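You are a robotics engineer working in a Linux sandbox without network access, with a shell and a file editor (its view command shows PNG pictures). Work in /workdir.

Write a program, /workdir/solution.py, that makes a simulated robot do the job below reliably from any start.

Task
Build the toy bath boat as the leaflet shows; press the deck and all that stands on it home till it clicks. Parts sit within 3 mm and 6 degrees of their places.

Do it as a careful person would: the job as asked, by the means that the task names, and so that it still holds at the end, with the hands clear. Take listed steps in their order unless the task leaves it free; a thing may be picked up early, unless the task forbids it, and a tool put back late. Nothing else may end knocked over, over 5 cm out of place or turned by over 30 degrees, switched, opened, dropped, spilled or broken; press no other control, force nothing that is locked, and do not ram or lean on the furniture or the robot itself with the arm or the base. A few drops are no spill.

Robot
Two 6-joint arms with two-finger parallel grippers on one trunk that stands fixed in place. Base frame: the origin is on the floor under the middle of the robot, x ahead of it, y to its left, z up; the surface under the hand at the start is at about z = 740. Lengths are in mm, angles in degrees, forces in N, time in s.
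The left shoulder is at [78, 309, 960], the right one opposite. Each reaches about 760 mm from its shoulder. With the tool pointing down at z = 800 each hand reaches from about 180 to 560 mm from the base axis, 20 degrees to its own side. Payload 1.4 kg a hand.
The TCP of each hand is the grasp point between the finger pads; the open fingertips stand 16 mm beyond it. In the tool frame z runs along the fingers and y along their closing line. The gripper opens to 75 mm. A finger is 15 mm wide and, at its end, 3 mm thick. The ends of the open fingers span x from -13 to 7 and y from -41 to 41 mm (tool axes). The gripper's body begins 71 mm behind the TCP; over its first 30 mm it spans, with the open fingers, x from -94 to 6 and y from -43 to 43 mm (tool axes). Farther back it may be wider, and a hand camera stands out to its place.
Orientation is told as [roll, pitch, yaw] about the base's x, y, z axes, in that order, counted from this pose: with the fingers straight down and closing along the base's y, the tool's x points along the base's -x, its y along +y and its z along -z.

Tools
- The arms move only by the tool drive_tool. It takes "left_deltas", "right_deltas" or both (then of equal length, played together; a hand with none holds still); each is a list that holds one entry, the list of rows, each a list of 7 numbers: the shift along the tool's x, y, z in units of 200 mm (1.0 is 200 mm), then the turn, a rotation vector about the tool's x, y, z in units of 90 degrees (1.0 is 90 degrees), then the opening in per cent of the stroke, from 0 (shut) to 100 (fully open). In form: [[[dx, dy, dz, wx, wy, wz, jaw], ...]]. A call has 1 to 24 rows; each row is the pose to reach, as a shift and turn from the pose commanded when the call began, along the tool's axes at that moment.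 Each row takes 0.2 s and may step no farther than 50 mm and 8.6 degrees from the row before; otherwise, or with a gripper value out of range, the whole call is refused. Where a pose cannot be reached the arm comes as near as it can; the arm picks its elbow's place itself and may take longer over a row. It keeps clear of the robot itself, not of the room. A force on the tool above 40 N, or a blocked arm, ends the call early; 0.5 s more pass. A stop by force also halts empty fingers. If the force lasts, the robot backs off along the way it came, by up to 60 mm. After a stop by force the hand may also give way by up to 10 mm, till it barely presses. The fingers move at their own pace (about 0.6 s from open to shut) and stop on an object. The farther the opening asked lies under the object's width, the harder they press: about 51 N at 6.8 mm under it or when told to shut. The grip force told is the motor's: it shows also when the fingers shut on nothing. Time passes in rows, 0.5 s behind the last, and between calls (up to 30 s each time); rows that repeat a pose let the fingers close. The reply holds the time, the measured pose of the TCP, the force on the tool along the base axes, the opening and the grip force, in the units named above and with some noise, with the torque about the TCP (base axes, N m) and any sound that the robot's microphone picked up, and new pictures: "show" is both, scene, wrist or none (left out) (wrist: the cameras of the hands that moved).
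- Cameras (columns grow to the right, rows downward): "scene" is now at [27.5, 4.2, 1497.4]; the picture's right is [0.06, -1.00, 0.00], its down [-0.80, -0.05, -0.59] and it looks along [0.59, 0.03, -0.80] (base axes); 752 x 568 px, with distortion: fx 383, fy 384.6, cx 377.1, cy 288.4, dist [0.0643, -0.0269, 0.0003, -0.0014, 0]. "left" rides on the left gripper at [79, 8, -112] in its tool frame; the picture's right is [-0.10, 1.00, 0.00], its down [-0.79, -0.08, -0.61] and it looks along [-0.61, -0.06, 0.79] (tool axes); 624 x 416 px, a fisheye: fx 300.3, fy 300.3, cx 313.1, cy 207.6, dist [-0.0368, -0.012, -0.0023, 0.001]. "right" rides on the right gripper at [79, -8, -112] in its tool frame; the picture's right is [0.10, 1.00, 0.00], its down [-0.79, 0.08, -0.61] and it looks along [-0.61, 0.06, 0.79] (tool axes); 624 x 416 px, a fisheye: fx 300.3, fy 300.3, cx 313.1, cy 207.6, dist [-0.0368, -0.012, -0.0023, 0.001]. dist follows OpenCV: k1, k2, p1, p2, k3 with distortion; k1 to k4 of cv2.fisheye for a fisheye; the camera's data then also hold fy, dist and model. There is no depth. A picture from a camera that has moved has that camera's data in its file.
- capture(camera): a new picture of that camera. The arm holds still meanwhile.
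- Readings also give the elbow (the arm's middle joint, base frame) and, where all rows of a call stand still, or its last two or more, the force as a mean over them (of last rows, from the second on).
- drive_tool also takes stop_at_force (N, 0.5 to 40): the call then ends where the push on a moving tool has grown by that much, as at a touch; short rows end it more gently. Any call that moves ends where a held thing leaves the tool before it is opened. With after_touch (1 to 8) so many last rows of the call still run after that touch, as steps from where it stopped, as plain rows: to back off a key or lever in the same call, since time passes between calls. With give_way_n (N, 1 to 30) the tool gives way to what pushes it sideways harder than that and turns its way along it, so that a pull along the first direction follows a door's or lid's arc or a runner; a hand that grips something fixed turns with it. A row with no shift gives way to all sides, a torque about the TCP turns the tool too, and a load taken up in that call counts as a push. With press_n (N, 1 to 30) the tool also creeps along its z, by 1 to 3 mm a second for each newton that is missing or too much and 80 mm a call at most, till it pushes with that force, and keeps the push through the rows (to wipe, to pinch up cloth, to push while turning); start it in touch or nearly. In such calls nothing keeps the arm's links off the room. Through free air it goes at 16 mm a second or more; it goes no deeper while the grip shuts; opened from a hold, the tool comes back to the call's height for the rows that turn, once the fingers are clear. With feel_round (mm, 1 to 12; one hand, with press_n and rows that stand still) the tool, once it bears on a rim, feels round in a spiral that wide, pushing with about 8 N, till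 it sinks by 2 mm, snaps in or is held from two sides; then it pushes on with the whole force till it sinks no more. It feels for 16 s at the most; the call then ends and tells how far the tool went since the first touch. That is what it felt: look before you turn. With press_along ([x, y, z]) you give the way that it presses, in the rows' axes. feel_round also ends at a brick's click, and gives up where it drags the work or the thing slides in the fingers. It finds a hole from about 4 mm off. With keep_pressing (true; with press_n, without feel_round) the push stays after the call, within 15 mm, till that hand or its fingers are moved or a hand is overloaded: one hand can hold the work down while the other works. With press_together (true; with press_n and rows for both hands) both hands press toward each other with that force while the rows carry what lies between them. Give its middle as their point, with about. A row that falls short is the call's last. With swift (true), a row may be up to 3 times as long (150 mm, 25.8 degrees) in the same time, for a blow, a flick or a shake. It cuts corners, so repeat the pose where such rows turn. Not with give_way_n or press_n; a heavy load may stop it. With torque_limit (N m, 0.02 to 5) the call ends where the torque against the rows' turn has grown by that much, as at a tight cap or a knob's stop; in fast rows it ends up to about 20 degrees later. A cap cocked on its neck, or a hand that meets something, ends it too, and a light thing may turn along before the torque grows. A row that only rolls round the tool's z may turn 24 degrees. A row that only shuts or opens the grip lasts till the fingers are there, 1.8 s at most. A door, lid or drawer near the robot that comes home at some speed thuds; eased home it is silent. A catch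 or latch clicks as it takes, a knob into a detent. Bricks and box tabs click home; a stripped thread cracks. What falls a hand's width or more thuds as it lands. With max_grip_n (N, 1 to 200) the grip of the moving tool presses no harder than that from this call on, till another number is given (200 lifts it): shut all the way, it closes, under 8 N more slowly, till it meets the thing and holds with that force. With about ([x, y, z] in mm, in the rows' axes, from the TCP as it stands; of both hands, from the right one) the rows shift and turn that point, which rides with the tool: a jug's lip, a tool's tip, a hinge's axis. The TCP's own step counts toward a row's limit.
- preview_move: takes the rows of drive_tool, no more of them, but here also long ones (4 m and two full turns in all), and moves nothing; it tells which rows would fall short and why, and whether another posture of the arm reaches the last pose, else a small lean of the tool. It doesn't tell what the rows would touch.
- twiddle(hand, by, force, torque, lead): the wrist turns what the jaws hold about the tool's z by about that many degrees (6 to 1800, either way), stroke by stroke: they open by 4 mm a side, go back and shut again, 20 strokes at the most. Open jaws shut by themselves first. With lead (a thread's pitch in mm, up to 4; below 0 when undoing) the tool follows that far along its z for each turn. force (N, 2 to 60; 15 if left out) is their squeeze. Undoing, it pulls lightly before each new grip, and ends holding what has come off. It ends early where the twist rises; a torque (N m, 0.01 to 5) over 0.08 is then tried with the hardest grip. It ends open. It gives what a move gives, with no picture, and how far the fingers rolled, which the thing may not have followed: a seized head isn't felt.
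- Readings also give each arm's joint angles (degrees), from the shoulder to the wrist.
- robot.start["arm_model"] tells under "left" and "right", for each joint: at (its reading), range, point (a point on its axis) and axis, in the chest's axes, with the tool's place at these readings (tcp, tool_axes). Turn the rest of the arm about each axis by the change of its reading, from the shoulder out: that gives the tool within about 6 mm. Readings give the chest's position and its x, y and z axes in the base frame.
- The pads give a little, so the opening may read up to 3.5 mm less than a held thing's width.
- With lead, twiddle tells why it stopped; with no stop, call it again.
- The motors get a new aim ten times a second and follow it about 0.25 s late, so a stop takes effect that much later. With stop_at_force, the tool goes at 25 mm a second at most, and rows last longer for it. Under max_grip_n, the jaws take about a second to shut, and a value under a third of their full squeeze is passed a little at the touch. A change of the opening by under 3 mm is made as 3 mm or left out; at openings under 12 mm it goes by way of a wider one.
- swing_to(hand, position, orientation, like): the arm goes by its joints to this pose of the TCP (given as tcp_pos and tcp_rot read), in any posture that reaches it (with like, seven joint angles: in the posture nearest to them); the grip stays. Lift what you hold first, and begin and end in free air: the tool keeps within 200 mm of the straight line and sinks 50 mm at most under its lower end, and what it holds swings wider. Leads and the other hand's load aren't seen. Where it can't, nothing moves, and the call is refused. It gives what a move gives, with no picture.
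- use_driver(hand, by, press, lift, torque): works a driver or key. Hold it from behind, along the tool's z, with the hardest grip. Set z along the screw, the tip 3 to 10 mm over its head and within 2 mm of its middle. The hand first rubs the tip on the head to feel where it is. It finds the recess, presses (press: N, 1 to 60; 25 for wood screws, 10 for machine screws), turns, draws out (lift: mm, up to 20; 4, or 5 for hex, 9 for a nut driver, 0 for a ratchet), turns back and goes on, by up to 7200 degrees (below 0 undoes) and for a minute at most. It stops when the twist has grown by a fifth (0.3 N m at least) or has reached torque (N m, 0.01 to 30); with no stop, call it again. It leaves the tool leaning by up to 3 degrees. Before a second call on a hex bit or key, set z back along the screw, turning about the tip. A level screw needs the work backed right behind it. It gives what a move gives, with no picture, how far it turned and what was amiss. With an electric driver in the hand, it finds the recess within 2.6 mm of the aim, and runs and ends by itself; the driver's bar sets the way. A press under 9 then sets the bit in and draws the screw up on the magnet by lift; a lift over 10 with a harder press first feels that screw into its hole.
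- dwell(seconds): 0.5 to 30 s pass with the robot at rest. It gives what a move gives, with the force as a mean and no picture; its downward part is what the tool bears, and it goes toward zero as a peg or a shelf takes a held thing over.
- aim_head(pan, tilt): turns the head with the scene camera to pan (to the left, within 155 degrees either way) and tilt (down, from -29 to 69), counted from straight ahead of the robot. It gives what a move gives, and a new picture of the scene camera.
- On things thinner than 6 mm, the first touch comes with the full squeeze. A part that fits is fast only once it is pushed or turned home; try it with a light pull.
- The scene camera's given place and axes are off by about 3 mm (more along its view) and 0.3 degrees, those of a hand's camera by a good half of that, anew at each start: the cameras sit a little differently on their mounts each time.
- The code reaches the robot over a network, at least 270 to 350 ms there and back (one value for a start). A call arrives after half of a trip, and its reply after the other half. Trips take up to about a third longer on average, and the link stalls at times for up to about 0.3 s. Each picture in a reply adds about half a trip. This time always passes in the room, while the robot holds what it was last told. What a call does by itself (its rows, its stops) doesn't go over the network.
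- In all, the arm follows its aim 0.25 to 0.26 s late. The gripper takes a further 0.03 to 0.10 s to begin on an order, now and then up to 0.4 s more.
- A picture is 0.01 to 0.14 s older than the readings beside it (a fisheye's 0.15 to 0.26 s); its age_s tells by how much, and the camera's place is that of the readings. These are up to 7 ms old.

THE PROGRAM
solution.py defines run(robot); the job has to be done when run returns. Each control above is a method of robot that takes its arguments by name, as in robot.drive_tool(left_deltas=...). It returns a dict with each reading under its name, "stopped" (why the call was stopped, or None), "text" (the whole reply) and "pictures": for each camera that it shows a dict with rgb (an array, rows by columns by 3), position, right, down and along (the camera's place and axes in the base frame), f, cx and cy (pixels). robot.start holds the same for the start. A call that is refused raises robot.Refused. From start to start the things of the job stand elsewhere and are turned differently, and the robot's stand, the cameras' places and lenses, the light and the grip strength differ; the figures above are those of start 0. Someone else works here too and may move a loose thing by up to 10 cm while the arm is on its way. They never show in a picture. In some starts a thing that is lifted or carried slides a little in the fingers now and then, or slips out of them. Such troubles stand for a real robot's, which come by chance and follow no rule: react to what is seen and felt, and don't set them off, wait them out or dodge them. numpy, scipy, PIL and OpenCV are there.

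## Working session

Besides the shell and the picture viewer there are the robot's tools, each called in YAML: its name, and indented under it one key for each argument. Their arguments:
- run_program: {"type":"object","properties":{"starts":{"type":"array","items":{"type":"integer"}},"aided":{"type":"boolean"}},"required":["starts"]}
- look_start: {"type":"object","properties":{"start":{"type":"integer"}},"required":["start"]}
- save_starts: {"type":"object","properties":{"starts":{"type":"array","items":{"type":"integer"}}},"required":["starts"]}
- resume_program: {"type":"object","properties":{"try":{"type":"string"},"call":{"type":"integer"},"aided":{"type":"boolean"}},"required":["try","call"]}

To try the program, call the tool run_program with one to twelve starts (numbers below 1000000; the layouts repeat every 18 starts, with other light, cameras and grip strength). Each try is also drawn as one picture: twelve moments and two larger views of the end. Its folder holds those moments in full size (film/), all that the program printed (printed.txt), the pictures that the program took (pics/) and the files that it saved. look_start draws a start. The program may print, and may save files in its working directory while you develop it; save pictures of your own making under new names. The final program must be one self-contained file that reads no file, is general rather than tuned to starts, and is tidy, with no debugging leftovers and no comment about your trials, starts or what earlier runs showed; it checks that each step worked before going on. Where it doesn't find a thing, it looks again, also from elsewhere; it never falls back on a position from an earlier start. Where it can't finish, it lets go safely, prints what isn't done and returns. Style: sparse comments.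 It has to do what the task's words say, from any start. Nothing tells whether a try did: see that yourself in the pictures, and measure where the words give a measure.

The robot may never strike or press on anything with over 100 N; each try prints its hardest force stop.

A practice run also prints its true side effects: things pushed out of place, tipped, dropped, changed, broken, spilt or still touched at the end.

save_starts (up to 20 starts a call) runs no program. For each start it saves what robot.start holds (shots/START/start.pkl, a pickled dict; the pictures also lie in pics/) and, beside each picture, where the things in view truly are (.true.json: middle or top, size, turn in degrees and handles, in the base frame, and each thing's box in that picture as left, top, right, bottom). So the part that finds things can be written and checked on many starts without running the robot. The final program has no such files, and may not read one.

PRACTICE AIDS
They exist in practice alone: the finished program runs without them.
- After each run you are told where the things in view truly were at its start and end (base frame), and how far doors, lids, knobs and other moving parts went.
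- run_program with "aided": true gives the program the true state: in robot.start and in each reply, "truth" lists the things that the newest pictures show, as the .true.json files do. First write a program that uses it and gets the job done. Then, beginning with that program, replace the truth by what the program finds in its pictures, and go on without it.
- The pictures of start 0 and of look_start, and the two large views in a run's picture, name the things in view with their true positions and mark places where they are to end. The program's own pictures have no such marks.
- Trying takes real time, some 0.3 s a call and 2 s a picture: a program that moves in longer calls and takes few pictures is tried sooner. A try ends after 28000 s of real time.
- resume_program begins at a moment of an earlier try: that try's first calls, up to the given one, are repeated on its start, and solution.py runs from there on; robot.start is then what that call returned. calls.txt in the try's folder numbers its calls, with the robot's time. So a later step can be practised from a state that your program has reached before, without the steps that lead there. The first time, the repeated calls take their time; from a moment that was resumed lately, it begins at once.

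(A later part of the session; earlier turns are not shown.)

run_program:
  starts: [54,55,57,58,60,62,69,70,59,61,63,67]
  aided: true

```text
start 54: the program ran to its end; ended at 1867 s after 1157 calls; force stops 0; side effects: none; picture: runs/022_start54/film.png
truly, at the start (base frame, mm): red boat hull middle [695.0, -118.0, 760.0], turned -90.0 degrees; steel ballast block middle [665.0, 218.0, 749.0], turned 8.0 degrees; green paddle axle middle [433.0, 284.0, 765.0], turned -171.0 degrees; orange life ring middle [523.0, 191.0, 744.0], turned 127.0 degrees; orange life ring middle [510.0, 319.0, 744.0], turned 38.0 degrees; beige boat deck middle [407.0, 94.0, 757.0], turned -5.0 degrees; black bollard middle [393.0, 183.0, 748.0], turned 130.0 degrees; black bollard middle [462.0, 194.0, 748.0], turned 57.0 degrees; white cabin middle [578.0, -5.0, 758.0], turned -112.0 degrees; blue wheelhouse middle [379.0, -94.0, 753.0], turned 20.0 degrees; red roof middle [459.0, -115.0, 749.0], turned -25.0 degrees; green beacon middle [479.0, -236.0, 749.0], turned -42.0 degrees; white mast middle [587.0, -119.0, 795.0], turned -118.0 degrees; blue pennant middle [725.0, -271.0, 744.0], turned -158.0 degrees; yellow smokestack middle [369.0, -301.0, 749.0], turned 113.0 degrees; yellow smokestack middle [569.0, -411.0, 749.0], turned 60.0 degrees
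truly, at the end (base frame, mm): red boat hull middle [319.0, 7.0, 760.0], turned -180.0 degrees; green paddle axle middle [334.0, 6.0, 769.0], turned 0.0 degrees; orange life ring middle [399.0, 7.0, 800.0], turned -180.0 degrees; beige boat deck middle [319.0, 7.0, 790.0], turned -180.0 degrees; black bollard middle [277.0, -9.0, 794.0], turned -116.0 degrees; black bollard middle [277.0, 23.0, 794.0], turned 158.0 degrees; white cabin middle [336.0, 7.0, 804.0], turned 180.0 degrees; blue wheelhouse middle [312.0, 7.0, 830.0], turned 179.0 degrees; red roof middle [312.0, 7.0, 850.0], turned -1.0 degrees; green beacon middle [312.0, 7.0, 860.0], turned 35.0 degrees; white mast middle [247.0, 7.0, 831.0], turned -3.0 degrees; blue pennant middle [261.0, 7.0, 877.0], turned -179.0 degrees; yellow smokestack middle [364.0, 7.0, 834.0], turned 155.0 degrees; yellow smokestack middle [340.0, 7.0, 834.0], turned -165.0 degrees
Setback: the right arm stopped: stopped in row 4 (right hand): the held thing left the tool; the commanded pose is now the measured one
The boat is built.

start 55: the program ran to its end; ended at 1976 s after 1217 calls; force stops 0; side effects: none; picture: runs/022_start55/film.png
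truly, at the start (base frame, mm): red boat hull middle [486.0, -91.0, 760.0], turned 161.0 degrees; steel ballast block middle [687.0, 366.0, 749.0], turned 53.0 degrees; green paddle axle middle [660.0, 251.0, 765.0], turned 125.0 degrees; orange life ring middle [469.0, 201.0, 744.0], turned -143.0 degrees; orange life ring middle [629.0, -4.0, 744.0], turned 171.0 degrees; beige boat deck middle [716.0, 26.0, 757.0], turned 103.0 degrees; black bollard middle [461.0, 269.0, 748.0], turned 23.0 degrees; black bollard middle [570.0, 92.0, 748.0], turned -86.0 degrees; white cabin middle [699.0, -150.0, 758.0], turned 160.0 degrees; blue wheelhouse middle [416.0, -308.0, 753.0], turned -113.0 degrees; red roof middle [485.0, -331.0, 749.0], turned -110.0 degrees; green beacon middle [429.0, -391.0, 749.0], turned 4.0 degrees; white mast middle [634.0, -293.0, 795.0], turned -71.0 degrees; blue pennant middle [367.0, -397.0, 744.0], turned 69.0 degrees; yellow smokestack middle [547.0, 37.0, 749.0], turned -41.0 degrees; yellow smokestack middle [552.0, -356.0, 749.0], turned 71.0 degrees
truly, at the end (base frame, mm): red boat hull middle [322.0, 3.0, 760.0], turned -179.0 degrees; green paddle axle middle [336.0, 2.0, 769.0], turned 1.0 degrees; orange life ring middle [401.0, 4.0, 800.0], turned -80.0 degrees; beige boat deck middle [322.0, 3.0, 790.0], turned -179.0 degrees; black bollard middle [280.0, 19.0, 794.0], turned 123.0 degrees; black bollard middle [280.0, -13.0, 794.0], turned -57.0 degrees; white cabin middle [339.0, 4.0, 804.0], turned -179.0 degrees; blue wheelhouse middle [315.0, 3.0, 830.0], turned -179.0 degrees; red roof middle [315.0, 3.0, 850.0], turned -179.0 degrees; green beacon middle [315.0, 3.0, 860.0], turned 116.0 degrees; white mast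 middle [250.0, 2.0, 831.0], turned -76.0 degrees; blue pennant middle [264.0, 2.0, 877.0], turned -179.0 degrees; yellow smokestack middle [367.0, 4.0, 834.0], turned -157.0 degrees; yellow smokestack middle [343.0, 4.0, 834.0], turned 33.0 degrees
Setback: the cabin is not where it seemed
The boat is built.

start 57: the program ran to its end; ended at 2070 s after 1220 calls; force stops 0; side effects: none; picture: runs/022_start57/film.png
truly, at the start (base frame, mm): red boat hull middle [353.0, 207.0, 760.0], turned -160.0 degrees; steel ballast block middle [507.0, 556.0, 749.0], turned 69.0 degrees; green paddle axle middle [508.0, 414.0, 765.0], turned -129.0 degrees; orange life ring middle [680.0, 62.0, 744.0], turned 81.0 degrees; orange life ring middle [425.0, 493.0, 744.0], turned 93.0 degrees; beige boat deck middle [515.0, 73.0, 757.0], turned -96.0 degrees; black bollard middle [566.0, 228.0, 748.0], turned 45.0 degrees; black bollard middle [439.0, 308.0, 748.0], turned 149.0 degrees; white cabin middle [405.0, -8.0, 758.0], turned -80.0 degrees; blue wheelhouse middle [503.0, -111.0, 753.0], turned 85.0 degrees; red roof middle [624.0, 195.0, 749.0], turned 91.0 degrees; green beacon middle [581.0, -264.0, 749.0], turned -166.0 degrees; white mast middle [608.0, -76.0, 795.0], turned -81.0 degrees; blue pennant middle [470.0, -245.0, 744.0], turned -74.0 degrees; yellow smokestack middle [758.0, 71.0, 749.0], turned 42.0 degrees; yellow smokestack middle [425.0, -124.0, 749.0], turned 16.0 degrees
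truly, at the end (base frame, mm): red boat hull middle [323.0, -1.0, 760.0], turned -180.0 degrees; green paddle axle middle [338.0, -2.0, 769.0], turned -179.0 degrees; orange life ring middle [402.0, 0.0, 800.0], turned -156.0 degrees; beige boat deck middle [323.0, -1.0, 790.0], turned -179.0 degrees; black bollard middle [282.0, 15.0, 794.0], turned 159.0 degrees; black bollard middle [282.0, -17.0, 794.0], turned -124.0 degrees; white cabin middle [341.0, -1.0, 804.0], turned -179.0 degrees; blue wheelhouse middle [317.0, -1.0, 830.0], turned -179.0 degrees; red roof middle [317.0, -1.0, 850.0], turned 0.0 degrees; green beacon middle [317.0, -1.0, 860.0], turned 92.0 degrees; white mast middle [252.0, -2.0, 831.0], turned -127.0 degrees; blue pennant middle [266.0, -1.0, 877.0], turned -179.0 degrees; yellow smokestack middle [345.0, -1.0, 834.0], turned -8.0 degrees; yellow smokestack middle [369.0, 0.0, 834.0], turned -162.0 degrees
The boat is built.

start 58: the program ran to its end; ended at 2138 s after 1260 calls; force stops 0; side effects: none; picture: runs/022_start58/film.png
truly, at the start (base frame, mm): red boat hull middle [549.0, 84.0, 760.0], turned -91.0 degrees; steel ballast block middle [415.0, 5.0, 749.0], turned 28.0 degrees; green paddle axle middle [426.0, 514.0, 765.0], turned -62.0 degrees; orange life ring middle [341.0, 194.0, 744.0], turned -147.0 degrees; orange life ring middle [372.0, 330.0, 744.0], turned -131.0 degrees; beige boat deck middle [722.0, 280.0, 757.0], turned -21.0 degrees; black bollard middle [454.0, 146.0, 748.0], turned -129.0 degrees; black bollard middle [673.0, 161.0, 748.0], turned -158.0 degrees; white cabin middle [307.0, -13.0, 758.0], turned 28.0 degrees; blue wheelhouse middle [688.0, 21.0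, 753.0], turned 3.0 degrees; red roof middle [390.0, -135.0, 749.0], turned 121.0 degrees; green beacon middle [593.0, -222.0, 749.0], turned 105.0 degrees; white mast middle [577.0, -86.0, 795.0], turned -53.0 degrees; blue pennant middle [675.0, -179.0, 744.0], turned 25.0 degrees; yellow smokestack middle [568.0, -282.0, 749.0], turned -56.0 degrees; yellow smokestack middle [381.0, -308.0, 749.0], turned -165.0 degrees
truly, at the end (base frame, mm): red boat hull middle [324.0, -1.0, 760.0], turned -177.0 degrees; green paddle axle middle [339.0, -1.0, 769.0], turned -177.0 degrees; orange life ring middle [403.0, 4.0, 791.0], turned -25.0 degrees; orange life ring middle [402.0, 4.0, 800.0], turned -7.0 degrees; beige boat deck middle [324.0, -1.0, 790.0], turned -177.0 degrees; black bollard middle [283.0, -19.0, 794.0], turned -8.0 degrees; black bollard middle [281.0, 13.0, 794.0], turned 3.0 degrees; white cabin middle [341.0, 0.0, 804.0], turned -177.0 degrees; blue wheelhouse middle [317.0, -1.0, 830.0], turned -177.0 degrees; red roof middle [317.0, -1.0, 850.0], turned -176.0 degrees; green beacon middle [317.0, -1.0, 860.0], turned -152.0 degrees; white mast middle [252.0, -4.0, 831.0], turned -2.0 degrees; blue pennant middle [266.0, -4.0, 877.0], turned -176.0 degrees; yellow smokestack middle [345.0, 0.0, 834.0], turned 178.0 degrees; yellow smokestack middle [369.0, 2.0, 834.0], turned 176.0 degrees
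Setback: the left arm stopped: stopped in row 13 (left hand): the held thing left the tool; the commanded pose is now the measured one
The boat is built.

start 60: the program ran to its end; ended at 1873 s after 1166 calls; force stops 0; side effects: none; picture: runs/022_start60/film.png
truly, at the start (base frame, mm): red boat hull middle [314.0, -145.0, 760.0], turned 87.0 degrees; steel ballast block middle [563.0, 158.0, 749.0], turned -163.0 degrees; green paddle axle middle [609.0, 321.0, 765.0], turned 77.0 degrees; orange life ring middle [458.0, 78.0, 744.0], turned -24.0 degrees; orange life ring middle [657.0, -8.0, 744.0], turned -71.0 degrees; beige boat deck middle [564.0, -57.0, 757.0], turned -104.0 degrees; black bollard middle [323.0, 321.0, 748.0], turned 122.0 degrees; black bollard middle [430.0, -29.0, 748.0], turned 21.0 degrees; white cabin middle [301.0, -375.0, 758.0], turned -93.0 degrees; blue wheelhouse middle [658.0, -133.0, 753.0], turned 74.0 degrees; red roof middle [381.0, -41.0, 749.0], turned 4.0 degrees; green beacon middle [275.0, -292.0, 749.0], turned 157.0 degrees; white mast middle [621.0, -234.0, 795.0], turned -81.0 degrees; blue pennant middle [499.0, -334.0, 744.0], turned 160.0 degrees; yellow smokestack middle [393.0, -271.0, 749.0], turned 45.0 degrees; yellow smokestack middle [628.0, -400.0, 749.0], turned 21.0 degrees
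truly, at the end (base frame, mm): red boat hull middle [326.0, 1.0, 760.0], turned -178.0 degrees; green paddle axle middle [341.0, 1.0, 769.0], turned 2.0 degrees; orange life ring middle [406.0, 4.0, 800.0], turned 10.0 degrees; beige boat deck middle [326.0, 1.0, 790.0], turned -178.0 degrees; black bollard middle [284.0, 16.0, 794.0], turned 118.0 degrees; black bollard middle [285.0, -16.0, 794.0], turned -152.0 degrees; white cabin middle [344.0, 2.0, 804.0], turned -178.0 degrees; blue wheelhouse middle [320.0, 1.0, 830.0], turned -178.0 degrees; red roof middle [320.0, 1.0, 850.0], turned 2.0 degrees; green beacon middle [320.0, 1.0, 860.0], turned 152.0 degrees; white mast middle [255.0, -1.0, 831.0], turned -58.0 degrees; blue pennant middle [269.0, -1.0, 877.0], turned -178.0 degrees; yellow smokestack middle [372.0, 3.0, 834.0], turned -173.0 degrees; yellow smokestack middle [348.0, 2.0, 834.0], turned -10.0 degrees
The boat is built.

start 62: the program ran to its end; ended at 1752 s after 1048 calls; force stops 0; side effects: none; picture: runs/022_start62/film.png
truly, at the start (base frame, mm): red boat hull middle [500.0, 33.0, 760.0], turned -84.0 degrees; steel ballast block middle [410.0, 165.0, 749.0], turned 172.0 degrees; green paddle axle middle [658.0, 335.0, 765.0], turned 50.0 degrees; orange life ring middle [435.0, 266.0, 744.0], turned -90.0 degrees; orange life ring middle [360.0, 347.0, 744.0], turned -139.0 degrees; beige boat deck middle [597.0, 132.0, 757.0], turned -91.0 degrees; black bollard middle [560.0, 398.0, 748.0], turned -120.0 degrees; black bollard middle [477.0, 324.0, 748.0], turned -108.0 degrees; white cabin middle [376.0, 13.0, 758.0], turned 159.0 degrees; blue wheelhouse middle [444.0, -163.0, 753.0],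 turned 89.0 degrees; red roof middle [419.0, -93.0, 749.0], turned -16.0 degrees; green beacon middle [660.0, 55.0, 749.0], turned -35.0 degrees; white mast middle [657.0, -84.0, 795.0], turned -123.0 degrees; blue pennant middle [288.0, -213.0, 744.0], turned 6.0 degrees; yellow smokestack middle [471.0, -263.0, 749.0], turned 126.0 degrees; yellow smokestack middle [493.0, -349.0, 749.0], turned 148.0 degrees
truly, at the end (base frame, mm): red boat hull middle [327.0, 4.0, 760.0], turned 179.0 degrees; green paddle axle middle [341.0, 3.0, 769.0], turned -1.0 degrees; orange life ring middle [406.0, 4.0, 800.0], turned -41.0 degrees; beige boat deck middle [327.0, 4.0, 790.0], turned 180.0 degrees; black bollard middle [286.0, 20.0, 794.0], turned 130.0 degrees; black bollard middle [286.0, -12.0, 794.0], turned -14.0 degrees; white cabin middle [345.0, 4.0, 804.0], turned 180.0 degrees; blue wheelhouse middle [321.0, 4.0, 830.0], turned 179.0 degrees; red roof middle [321.0, 4.0, 850.0], turned -1.0 degrees; green beacon middle [321.0, 4.0, 860.0], turned 122.0 degrees; white mast middle [256.0, 4.0, 831.0], turned -3.0 degrees; blue pennant middle [270.0, 4.0, 877.0], turned 180.0 degrees; yellow smokestack middle [373.0, 3.0, 834.0], turned -39.0 degrees; yellow smokestack middle [349.0, 4.0, 834.0], turned -175.0 degrees
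Setback: the roof is not where it was
The boat is built.

start 69: the program ran to its end; ended at 2428 s after 1431 calls; force stops 0; side effects: none; picture: runs/022_start69/film.png
truly, at the start (base frame, mm): red boat hull middle [469.0, 124.0, 760.0], turned 93.0 degrees; steel ballast block middle [716.0, 209.0, 749.0], turned 105.0 degrees; green paddle axle middle [680.0, 477.0, 765.0], turned 81.0 degrees; orange life ring middle [571.0, 238.0, 744.0], turned 25.0 degrees; orange life ring middle [284.0, 322.0, 744.0], turned -19.0 degrees; beige boat deck middle [612.0, 17.0, 757.0], turned 98.0 degrees; black bollard middle [547.0, 368.0, 748.0], turned 135.0 degrees; black bollard middle [542.0, 287.0, 748.0], turned -159.0 degrees; white cabin middle [526.0, -333.0, 758.0], turned -129.0 degrees; blue wheelhouse middle [697.0, -19.0, 753.0], turned 40.0 degrees; red roof middle [767.0, -115.0, 749.0], turned 68.0 degrees; green beacon middle [404.0, -25.0, 749.0], turned 35.0 degrees; white mast middle [593.0, -160.0, 795.0], turned -93.0 degrees; blue pennant middle [332.0, -236.0, 744.0], turned -65.0 degrees; yellow smokestack middle [671.0, -256.0, 749.0], turned -78.0 degrees; yellow smokestack middle [347.0, 31.0, 749.0], turned -167.0 degrees
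truly, at the end (base frame, mm): red boat hull middle [318.0, 1.0, 760.0], turned 179.0 degrees; green paddle axle middle [333.0, 0.0, 769.0], turned 0.0 degrees; orange life ring middle [397.0, 1.0, 800.0], turned 175.0 degrees; beige boat deck middle [318.0, 1.0, 790.0], turned 179.0 degrees; black bollard middle [277.0, 18.0, 794.0], turned -129.0 degrees; black bollard middle [276.0, -14.0, 794.0], turned -57.0 degrees; white cabin middle [336.0, 1.0, 804.0], turned 179.0 degrees; blue wheelhouse middle [312.0, 2.0, 830.0], turned 179.0 degrees; red roof middle [312.0, 2.0, 850.0], turned 179.0 degrees; green beacon middle [311.0, 2.0, 860.0], turned 118.0 degrees; white mast middle [247.0, 2.0, 831.0], turned -78.0 degrees; blue pennant middle [260.0, 2.0, 877.0], turned 180.0 degrees; yellow smokestack middle [339.0, 1.0, 834.0], turned 149.0 degrees; yellow smokestack middle [363.0, 1.0, 834.0], turned -160.0 degrees
Setback: the ballast is out of sight
Setback: the jaws missed the roof
The boat is built.

start 70: the program ran to its end; ended at 1817 s after 1145 calls; force stops 0; side effects: none; picture: runs/022_start70/film.png
truly, at the start (base frame, mm): red boat hull middle [325.0, -160.0, 760.0], turned -173.0 degrees; steel ballast block middle [575.0, 248.0, 749.0], turned 6.0 degrees; green paddle axle middle [404.0, 377.0, 765.0], turned 19.0 degrees; orange life ring middle [290.0, 177.0, 744.0], turned -161.0 degrees; orange life ring middle [405.0, 257.0, 744.0], turned 144.0 degrees; beige boat deck middle [483.0, 34.0, 757.0], turned -157.0 degrees; black bollard middle [303.0, 282.0, 748.0], turned 63.0 degrees; black bollard middle [346.0, 186.0, 748.0], turned 95.0 degrees; white cabin middle [303.0, 42.0, 758.0], turned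 -108.0 degrees; blue wheelhouse middle [631.0, -240.0, 753.0], turned -80.0 degrees; red roof middle [608.0, -103.0, 749.0], turned -98.0 degrees; green beacon middle [500.0, -91.0, 749.0], turned 76.0 degrees; white mast middle [550.0, -190.0, 795.0], turned -90.0 degrees; blue pennant middle [440.0, -296.0, 744.0], turned 56.0 degrees; yellow smokestack middle [211.0, -264.0, 749.0], turned -40.0 degrees; yellow smokestack middle [297.0, -69.0, 749.0], turned -136.0 degrees
truly, at the end (base frame, mm): red boat hull middle [320.0, -3.0, 760.0], turned 179.0 degrees; green paddle axle middle [334.0, -2.0, 769.0], turned 180.0 degrees; orange life ring middle [399.0, -3.0, 791.0], turned -92.0 degrees; orange life ring middle [400.0, -3.0, 800.0], turned -73.0 degrees; beige boat deck middle [320.0, -3.0, 790.0], turned 179.0 degrees; black bollard middle [278.0, 14.0, 794.0], turned 63.0 degrees; black bollard middle [278.0, -18.0, 794.0], turned 179.0 degrees; white cabin middle [337.0, -3.0, 804.0], turned 179.0 degrees; blue wheelhouse middle [313.0, -2.0, 830.0], turned 179.0 degrees; red roof middle [313.0, -2.0, 850.0], turned 179.0 degrees; green beacon middle [313.0, -2.0, 860.0], turned 148.0 degrees; white mast middle [248.0, -2.0, 831.0], turned 0.0 degrees; blue pennant middle [262.0, -2.0, 877.0], turned 180.0 degrees; yellow smokestack middle [341.0, -3.0, 834.0], turned -176.0 degrees; yellow smokestack middle [365.0, -3.0, 834.0], turned -160.0 degrees
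The boat is built.

start 59: the program ran to its end; ended at 1893 s after 1128 calls; force stops 0; side effects: none; picture: runs/022_start59/film.png
truly, at the start (base frame, mm): red boat hull middle [675.0, -60.0, 760.0], turned -48.0 degrees; steel ballast block middle [509.0, -48.0, 749.0], turned -10.0 degrees; green paddle axle middle [378.0, 288.0, 765.0], turned 15.0 degrees; orange life ring middle [525.0, 152.0, 744.0], turned -10.0 degrees; orange life ring middle [554.0, 225.0, 744.0], turned 102.0 degrees; beige boat deck middle [412.0, -9.0, 757.0], turned -93.0 degrees; black bollard middle [468.0, 159.0, 748.0], turned -146.0 degrees; black bollard middle [563.0, 67.0, 748.0], turned 133.0 degrees; white cabin middle [426.0, -235.0, 758.0], turned -151.0 degrees; blue wheelhouse middle [445.0, -397.0, 753.0], turned -69.0 degrees; red roof middle [496.0, -110.0, 749.0], turned -68.0 degrees; green beacon middle [534.0, -253.0, 749.0], turned 53.0 degrees; white mast middle [688.0, -269.0, 795.0], turned -101.0 degrees; blue pennant middle [528.0, -434.0, 744.0], turned -10.0 degrees; yellow smokestack middle [613.0, -195.0, 749.0], turned -40.0 degrees; yellow smokestack middle [523.0, -338.0, 749.0], turned 86.0 degrees
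truly, at the end (base frame, mm): red boat hull middle [319.0, 2.0, 760.0], turned 179.0 degrees; green paddle axle middle [334.0, 2.0, 769.0], turned 0.0 degrees; orange life ring middle [399.0, 1.0, 791.0], turned 149.0 degrees; orange life ring middle [399.0, 1.0, 800.0], turned 50.0 degrees; beige boat deck middle [319.0, 2.0, 790.0], turned 180.0 degrees; black bollard middle [277.0, -13.0, 794.0], turned -33.0 degrees; black bollard middle [278.0, 19.0, 794.0], turned -41.0 degrees; white cabin middle [336.0, 2.0, 804.0], turned 179.0 degrees; blue wheelhouse middle [312.0, 2.0, 830.0], turned 179.0 degrees; red roof middle [312.0, 2.0, 850.0], turned 0.0 degrees; green beacon middle [312.0, 2.0, 860.0], turned -43.0 degrees; white mast middle [247.0, 3.0, 831.0], turned -75.0 degrees; blue pennant middle [261.0, 3.0, 877.0], turned 180.0 degrees; yellow smokestack middle [364.0, 2.0, 834.0], turned -169.0 degrees; yellow smokestack middle [340.0, 2.0, 834.0], turned -176.0 degrees
The boat is built.

start 61: the program ran to its end; ended at 1809 s after 1149 calls; force stops 0; side effects: none; picture: runs/022_start61/film.png
truly, at the start (base frame, mm): red boat hull middle [520.0, -193.0, 760.0], turned -1.0 degrees; steel ballast block middle [296.0, 35.0, 749.0], turned -89.0 degrees; green paddle axle middle [289.0, 329.0, 765.0], turned -7.0 degrees; orange life ring middle [598.0, 59.0, 744.0], turned -140.0 degrees; orange life ring middle [400.0, -24.0, 744.0], turned -145.0 degrees; beige boat deck middle [566.0, -51.0, 757.0], turned -161.0 degrees; black bollard middle [402.0, 85.0, 748.0], turned 17.0 degrees; black bollard middle [534.0, 76.0, 748.0], turned 84.0 degrees; white cabin middle [331.0, -243.0, 758.0], turned -32.0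 degrees; blue wheelhouse middle [330.0, -43.0, 753.0], turned 87.0 degrees; red roof middle [316.0, -408.0, 749.0], turned -117.0 degrees; green beacon middle [440.0, -528.0, 749.0], turned -44.0 degrees; white mast middle [594.0, -312.0, 795.0], turned -93.0 degrees; blue pennant middle [526.0, -370.0, 744.0], turned 173.0 degrees; yellow smokestack middle [350.0, -484.0, 749.0], turned -55.0 degrees; yellow smokestack middle [437.0, -279.0, 749.0], turned 99.0 degrees
truly, at the end (base frame, mm): red boat hull middle [325.0, 6.0, 760.0], turned -179.0 degrees; green paddle axle middle [339.0, 6.0, 769.0], turned -178.0 degrees; orange life ring middle [404.0, 9.0, 800.0], turned 33.0 degrees; beige boat deck middle [325.0, 6.0, 790.0], turned -178.0 degrees; black bollard middle [284.0, -11.0, 794.0], turned 149.0 degrees; black bollard middle [283.0, 21.0, 794.0], turned -150.0 degrees; white cabin middle [342.0, 7.0, 804.0], turned -178.0 degrees; blue wheelhouse middle [318.0, 6.0, 830.0], turned -179.0 degrees; red roof middle [318.0, 6.0, 850.0], turned -179.0 degrees; green beacon middle [318.0, 6.0, 860.0], turned 84.0 degrees; white mast middle [253.0, 4.0, 831.0], turned 17.0 degrees; blue pennant middle [267.0, 5.0, 877.0], turned -178.0 degrees; yellow smokestack middle [346.0, 7.0, 834.0], turned 119.0 degrees; yellow smokestack middle [370.0, 8.0, 834.0], turned -172.0 degrees
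The boat is built.

start 63: the program ran to its end; ended at 1944 s after 1247 calls; force stops 0; side effects: none; picture: runs/022_start63/film.png
truly, at the start (base frame, mm): red boat hull middle [622.0, 48.0, 760.0], turned 83.0 degrees; steel ballast block middle [542.0, 261.0, 749.0], turned -41.0 degrees; green paddle axle middle [438.0, 240.0, 765.0], turned -123.0 degrees; orange life ring middle [483.0, 378.0, 744.0], turned -89.0 degrees; orange life ring middle [242.0, 147.0, 744.0], turned 144.0 degrees; beige boat deck middle [508.0, 30.0, 757.0], turned -81.0 degrees; black bollard middle [351.0, 145.0, 748.0], turned -78.0 degrees; black bollard middle [255.0, 292.0, 748.0], turned -147.0 degrees; white cabin middle [257.0, 0.0, 758.0], turned 157.0 degrees; blue wheelhouse middle [378.0, 42.0, 753.0], turned 47.0 degrees; red roof middle [237.0, -107.0, 749.0], turned -107.0 degrees; green beacon middle [731.0, -286.0, 749.0], turned 74.0 degrees; white mast middle [506.0, -168.0, 795.0], turned -73.0 degrees; blue pennant middle [418.0, -303.0, 744.0], turned 58.0 degrees; yellow smokestack middle [348.0, -65.0, 749.0], turned 160.0 degrees; yellow smokestack middle [406.0, -10.0, 749.0], turned 11.0 degrees
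truly, at the end (base frame, mm): red boat hull middle [326.0, 0.0, 760.0], turned 178.0 degrees; green paddle axle middle [341.0, 0.0, 769.0], turned 178.0 degrees; orange life ring middle [406.0, -3.0, 800.0], turned 28.0 degrees; beige boat deck middle [326.0, 0.0, 790.0], turned 178.0 degrees; black bollard middle [284.0, -14.0, 794.0], turned 37.0 degrees; black bollard middle [285.0, 18.0, 794.0], turned -99.0 degrees; white cabin middle [343.0, 0.0, 804.0], turned 177.0 degrees; blue wheelhouse middle [319.0, 1.0, 830.0], turned 177.0 degrees; red roof middle [319.0, 1.0, 850.0], turned 177.0 degrees; green beacon middle [319.0, 1.0, 860.0], turned -132.0 degrees; white mast middle [254.0, 3.0, 831.0], turned 2.0 degrees; blue pennant middle [268.0, 3.0, 877.0], turned 178.0 degrees; yellow smokestack middle [371.0, -2.0, 834.0], turned -54.0 degrees; yellow smokestack middle [347.0, 0.0, 834.0], turned -141.0 degrees
Setback: something is in the right hand's way
Setback: something is in the right hand's way
The boat is built.

start 67: the program ran to its end; ended at 1757 s after 1111 calls; force stops 0; side effects: none; picture: runs/022_start67/film.png
truly, at the start (base frame, mm): red boat hull middle [425.0, -68.0, 760.0], turned -90.0 degrees; steel ballast block middle [416.0, 95.0, 749.0], turned 146.0 degrees; green paddle axle middle [505.0, 184.0, 765.0], turned -85.0 degrees; orange life ring middle [392.0, 255.0, 744.0], turned 131.0 degrees; orange life ring middle [293.0, -77.0, 744.0], turned 90.0 degrees; beige boat deck middle [500.0, -53.0, 757.0], turned -90.0 degrees; black bollard middle [341.0, 402.0, 748.0], turned -159.0 degrees; black bollard middle [318.0, 58.0, 748.0], turned 10.0 degrees; white cabin middle [278.0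, -171.0, 758.0], turned -98.0 degrees; blue wheelhouse middle [383.0, -210.0, 753.0], turned 12.0 degrees; red roof middle [590.0, -452.0, 749.0], turned -86.0 degrees; green beacon middle [215.0, -129.0, 749.0], turned 130.0 degrees; white mast middle [498.0, -296.0, 795.0], turned -77.0 degrees; blue pennant middle [616.0, -80.0, 744.0], turned -51.0 degrees; yellow smokestack middle [586.0, 67.0, 749.0], turned -49.0 degrees; yellow smokestack middle [399.0, -317.0, 749.0], turned -147.0 degrees
truly, at the end (base frame, mm): red boat hull middle [328.0, -3.0, 760.0], turned 178.0 degrees; green paddle axle middle [343.0, -4.0, 769.0], turned 178.0 degrees; orange life ring middle [408.0, -6.0, 800.0], turned -7.0 degrees; beige boat deck middle [328.0, -3.0, 790.0], turned 178.0 degrees; black bollard middle [287.0, 14.0, 794.0], turned -129.0 degrees; black bollard middle [286.0, -18.0, 794.0], turned 78.0 degrees; white cabin middle [346.0, -4.0, 804.0], turned 178.0 degrees; blue wheelhouse middle [322.0, -3.0, 830.0], turned 177.0 degrees; red roof middle [322.0, -3.0, 850.0], turned -2.0 degrees; green beacon middle [322.0, -3.0, 860.0], turned 97.0 degrees; white mast middle [257.0, -1.0, 831.0], turned -167.0 degrees; blue pennant middle [271.0, -1.0, 877.0], turned 178.0 degrees; yellow smokestack middle [374.0, -5.0, 834.0], turned 146.0 degrees; yellow smokestack middle [350.0, -4.0, 834.0], turned 139.0 degrees; peg board middle [505.0, -335.0, 750.0], turned -76.0 degrees
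Setback: the bollard is not where it was
The boat is built.
```

```bash
cd /workdir && python dev/stats.py 022 | head -120
```

```text
start54 deck24 boll12 cabi30 stac18 stac12 whee12 roof24 beac12 mast24 picks 28 
     MOVED axle call 53 to [437. 349. 765.] from [433. 284. 765.] 
     !! call 180 stopped in row 4 (right hand): the held thing left the tool; the commanded pose is now the measure 
     the right arm stopped: stopped in row 4 (right hand): the held thing l
start55 deck24 boll18 boll18 cabi18 stac18 stac24x2 whee24 roof24 beac12 mast18 penn12 picks 30 
     MOVED deck call 233 to [682.  42. 757.] from [716.  26. 757.] 
     MOVED cabin call 571 to [706. -83. 758.] from [ 699. -150.  758.] 
     MOVED cabin call 573 to [708. -66. 758.] from [706. -83. 758.] 
     the cabin is not where it seemed
start57 deck30 boll18 boll12 cabi30 stac30 stac24 whee24 roof18 mast18 penn12 picks 27
start58 deck24 boll18 cabi24 stac24 stac24 whee24 roof18 beac12 mast30 penn12 picks 31 
     !! call 187 stopped in row 13 (left hand): the held thing left the tool; the commanded pose is now the measure 
     the left arm stopped: stopped in row 13 (left hand): the held thing le 
     MOVED wheelhouse call 861 to [669.  31. 753.] from [688.  21. 753.]
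start59 deck30 boll12 cabi18 stac18 stac30 whee24 roof18 beac18 mast24 penn12 picks 28
start60 deck24 boll18 boll12 cabi30 stac18 stac30 whee24 roof12 beac18 mast24 penn18 picks 29
start61 deck30 boll12 boll12 cabi24 stac18 stac18 whee18 roof24 beac18 mast24 picks 27 
     !! call 948 None ['heard: snap, pop']
start62 deck18 boll12 boll12 cabi30 stac18 stac24 whee30 roof18 beac18 mast24 penn12 picks 26 
     the roof is not where it was
start63 deck24 boll18 cabi18 stac24 stac18 whee18x2 roof18 beac12 mast24 penn12 picks 32 
     !! call 746 None ['the right forearm leant on something, up to 5 N'] 
     !! call 747 None ['the right forearm leant on something, up to 9 N'] 
     !! call 748 None ['the right forearm leant on something, up to 11 N'] 
     !! call 749 None ['the right forearm leant on something, up to 11 N'] 
     !! call 750 None ['the right forearm leant on something, up to 9 N'] 
     !! call 751 None ['the right forearm leant on something, up to 11 N'] 
     !! call 752 None ['the right forearm leant on something, up to 10 N'] 
     !! call 753 None ['the right forearm leant on something, up to 10 N'] 
     !! call 754 None ['the right forearm leant on something, up to 10 N'] 
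     something is in the right hand's way x2 
     !! call 755 None ['the right forearm leant on something, up to 10 N'] 
     !! call 766 None ['the right forearm leant on something, up to 5 N'] 
     !! call 767 None ['the right forearm leant on something, up to 7 N'] 
     !! call 768 None ['the right forearm leant on something, up to 8 N']
start67 deck24 boll12 cabi24 stac24 stac24 whee18 roof24 mast24 penn18 picks 28 
     the bollard is not where it was
start69 deck24 boll18 cabi24x2 stac30 stac24 whee24 roof24 beac12 mast30 penn12 picks 31 
     MOVED ballast call 18 to [754. 121. 749.] from [716. 209. 749.] 
     MOVED ballast call 144 to [731. 127. 749.] from [754. 121. 749.] 
     the ballast is out of sight 
     MOVED ballast call 169 to [709. 133. 749.] from [731. 127. 749.] 
     MOVED wheelhouse call 916 to [673. -36. 753.] from [697. -19. 753.] 
     MOVED roof call 1077 to [ 756. -117.  749.] from [ 767. -115.  749.] 
     MOVED roof call 1099 to [ 730. -124.  749.] from [ 756. -117.  749.] 
     the jaws missed the roof
start70 ball8x2 deck24 boll12 boll12 cabi18 stac18 stac24 whee24 roof18 beac18 mast24 penn18 picks 27
```

```bash
cd /workdir && wc -l src/* && cat build.py && cat dev/lg.sh
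```

```text
   159 src/a_geometry.py
   216 src/b_shapes.py
   308 src/c_vision.py
   147 src/d_arm.py
   154 src/e_parts.py
   206 src/f_find.py
   235 src/g_rig.py
   232 src/h_plan.py
   119 src/i_scout.py
   295 src/j_job.py
  2071 total
import glob,sys
s=''.join(open(f).read() for f in sorted(glob.glob('/workdir/src/[a-z]_*.py')))
for a in sys.argv[1:]: s+='\n\n'+(open(f'/workdir/dev/{a}.py').read() if '=' not in a else a)
open('/workdir/solution.py','w').write(s); compile(s,'s','exec'); print(len(s.split('\n')),'lines')
# lg.sh RUN 'from-pattern' N
grep -v -E "^MOVED.* by |None \['stops so" /workdir/runs/$1/log.txt | grep -A$3 -m1 "$2" | cut -c1-${4:-190}
```

```bash
cd /workdir && grep -n -E "^(73[5-9]|74[0-9]|75[0-9]|76[0-9]|77[0-9]) |call 7[3-7][0-9]|right hand's" runs/022_start63/log.txt | cut -c1-220 | head -80; grep -l "leant" runs/*/log.txt
```

```text
386:INSPECT stack call 737 [ 350.6 -201.4  748.9]
389:PICK stack call 739 t=1175.1 right at[ 350.4 -201.4  748.9] z-axis[-0.  -0.5 -0.9] q[ 40.  51.  98.  52. 113. -46.] hold(0, 0, 35) pad(0.4, 0.0, 10.5) open 30.0 -> [ 350. -200.  740.] up[0. 0. 1.] q[ -6.  28. 135.  1
393:   !! call 746 None ['the right forearm leant on something, up to 5 N']
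394:   !! call 747 None ['the right forearm leant on something, up to 9 N']
395:   !! call 748 None ['the right forearm leant on something, up to 11 N']
396:   !! call 749 None ['the right forearm leant on something, up to 11 N']
397:   !! call 750 None ['the right forearm leant on something, up to 9 N']
398:   !! call 751 None ['the right forearm leant on something, up to 11 N']
399:   !! call 752 None ['the right forearm leant on something, up to 10 N']
400:   !! call 753 None ['the right forearm leant on something, up to 10 N']
401:   !! call 754 None ['the right forearm leant on something, up to 10 N']
403:PRINT Setback: something is in the right hand's way
404:   !! call 755 None ['the right forearm leant on something, up to 10 N']
405:STEP fore stack call 757 t 1204.7
407:INSPECT stack call 758 [ 350.5 -201.4  748.8]
410:PICK stack call 760 t=1211.3 right at[ 351.3 -201.5  748.8] z-axis[-0.  -0.5 -0.9] q[ 39.  51.  97.  53. 112. -45.] hold(0, 0, 35) pad(0.4, 0.0, 10.5) open 30.0 -> [ 350. -200.  740.] up[0. 0. 1.] q[ -6.  28. 135.  1
414:   !! call 766 None ['the right forearm leant on something, up to 5 N']
415:   !! call 767 None ['the right forearm leant on something, up to 7 N']
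416:   !! call 768 None ['the right forearm leant on something, up to 8 N']
417:   !! call 769 None ['the right forearm leant on something, up to 7 N']
418:   !! call 770 None ['the right forearm leant on something, up to 6 N']
419:   !! call 771 None ['the right forearm leant on something, up to 7 N']
420:   !! call 772 None ['the right forearm leant on something, up to 7 N']
421:   !! call 773 None ['the right forearm leant on something, up to 6 N']
422:   !! call 774 None ['the right forearm leant on something, up to 5 N']
424:PRINT Setback: something is in the right hand's way
425:   !! call 775 None ['the right forearm leant on something, up to 5 N']
426:STEP fore stack call 777 t 1240.9
429:INSPECT stack call 778 [ 358.8 -200.4  748.9]
runs/016_start2/log.txt
runs/022_start63/log.txt
```

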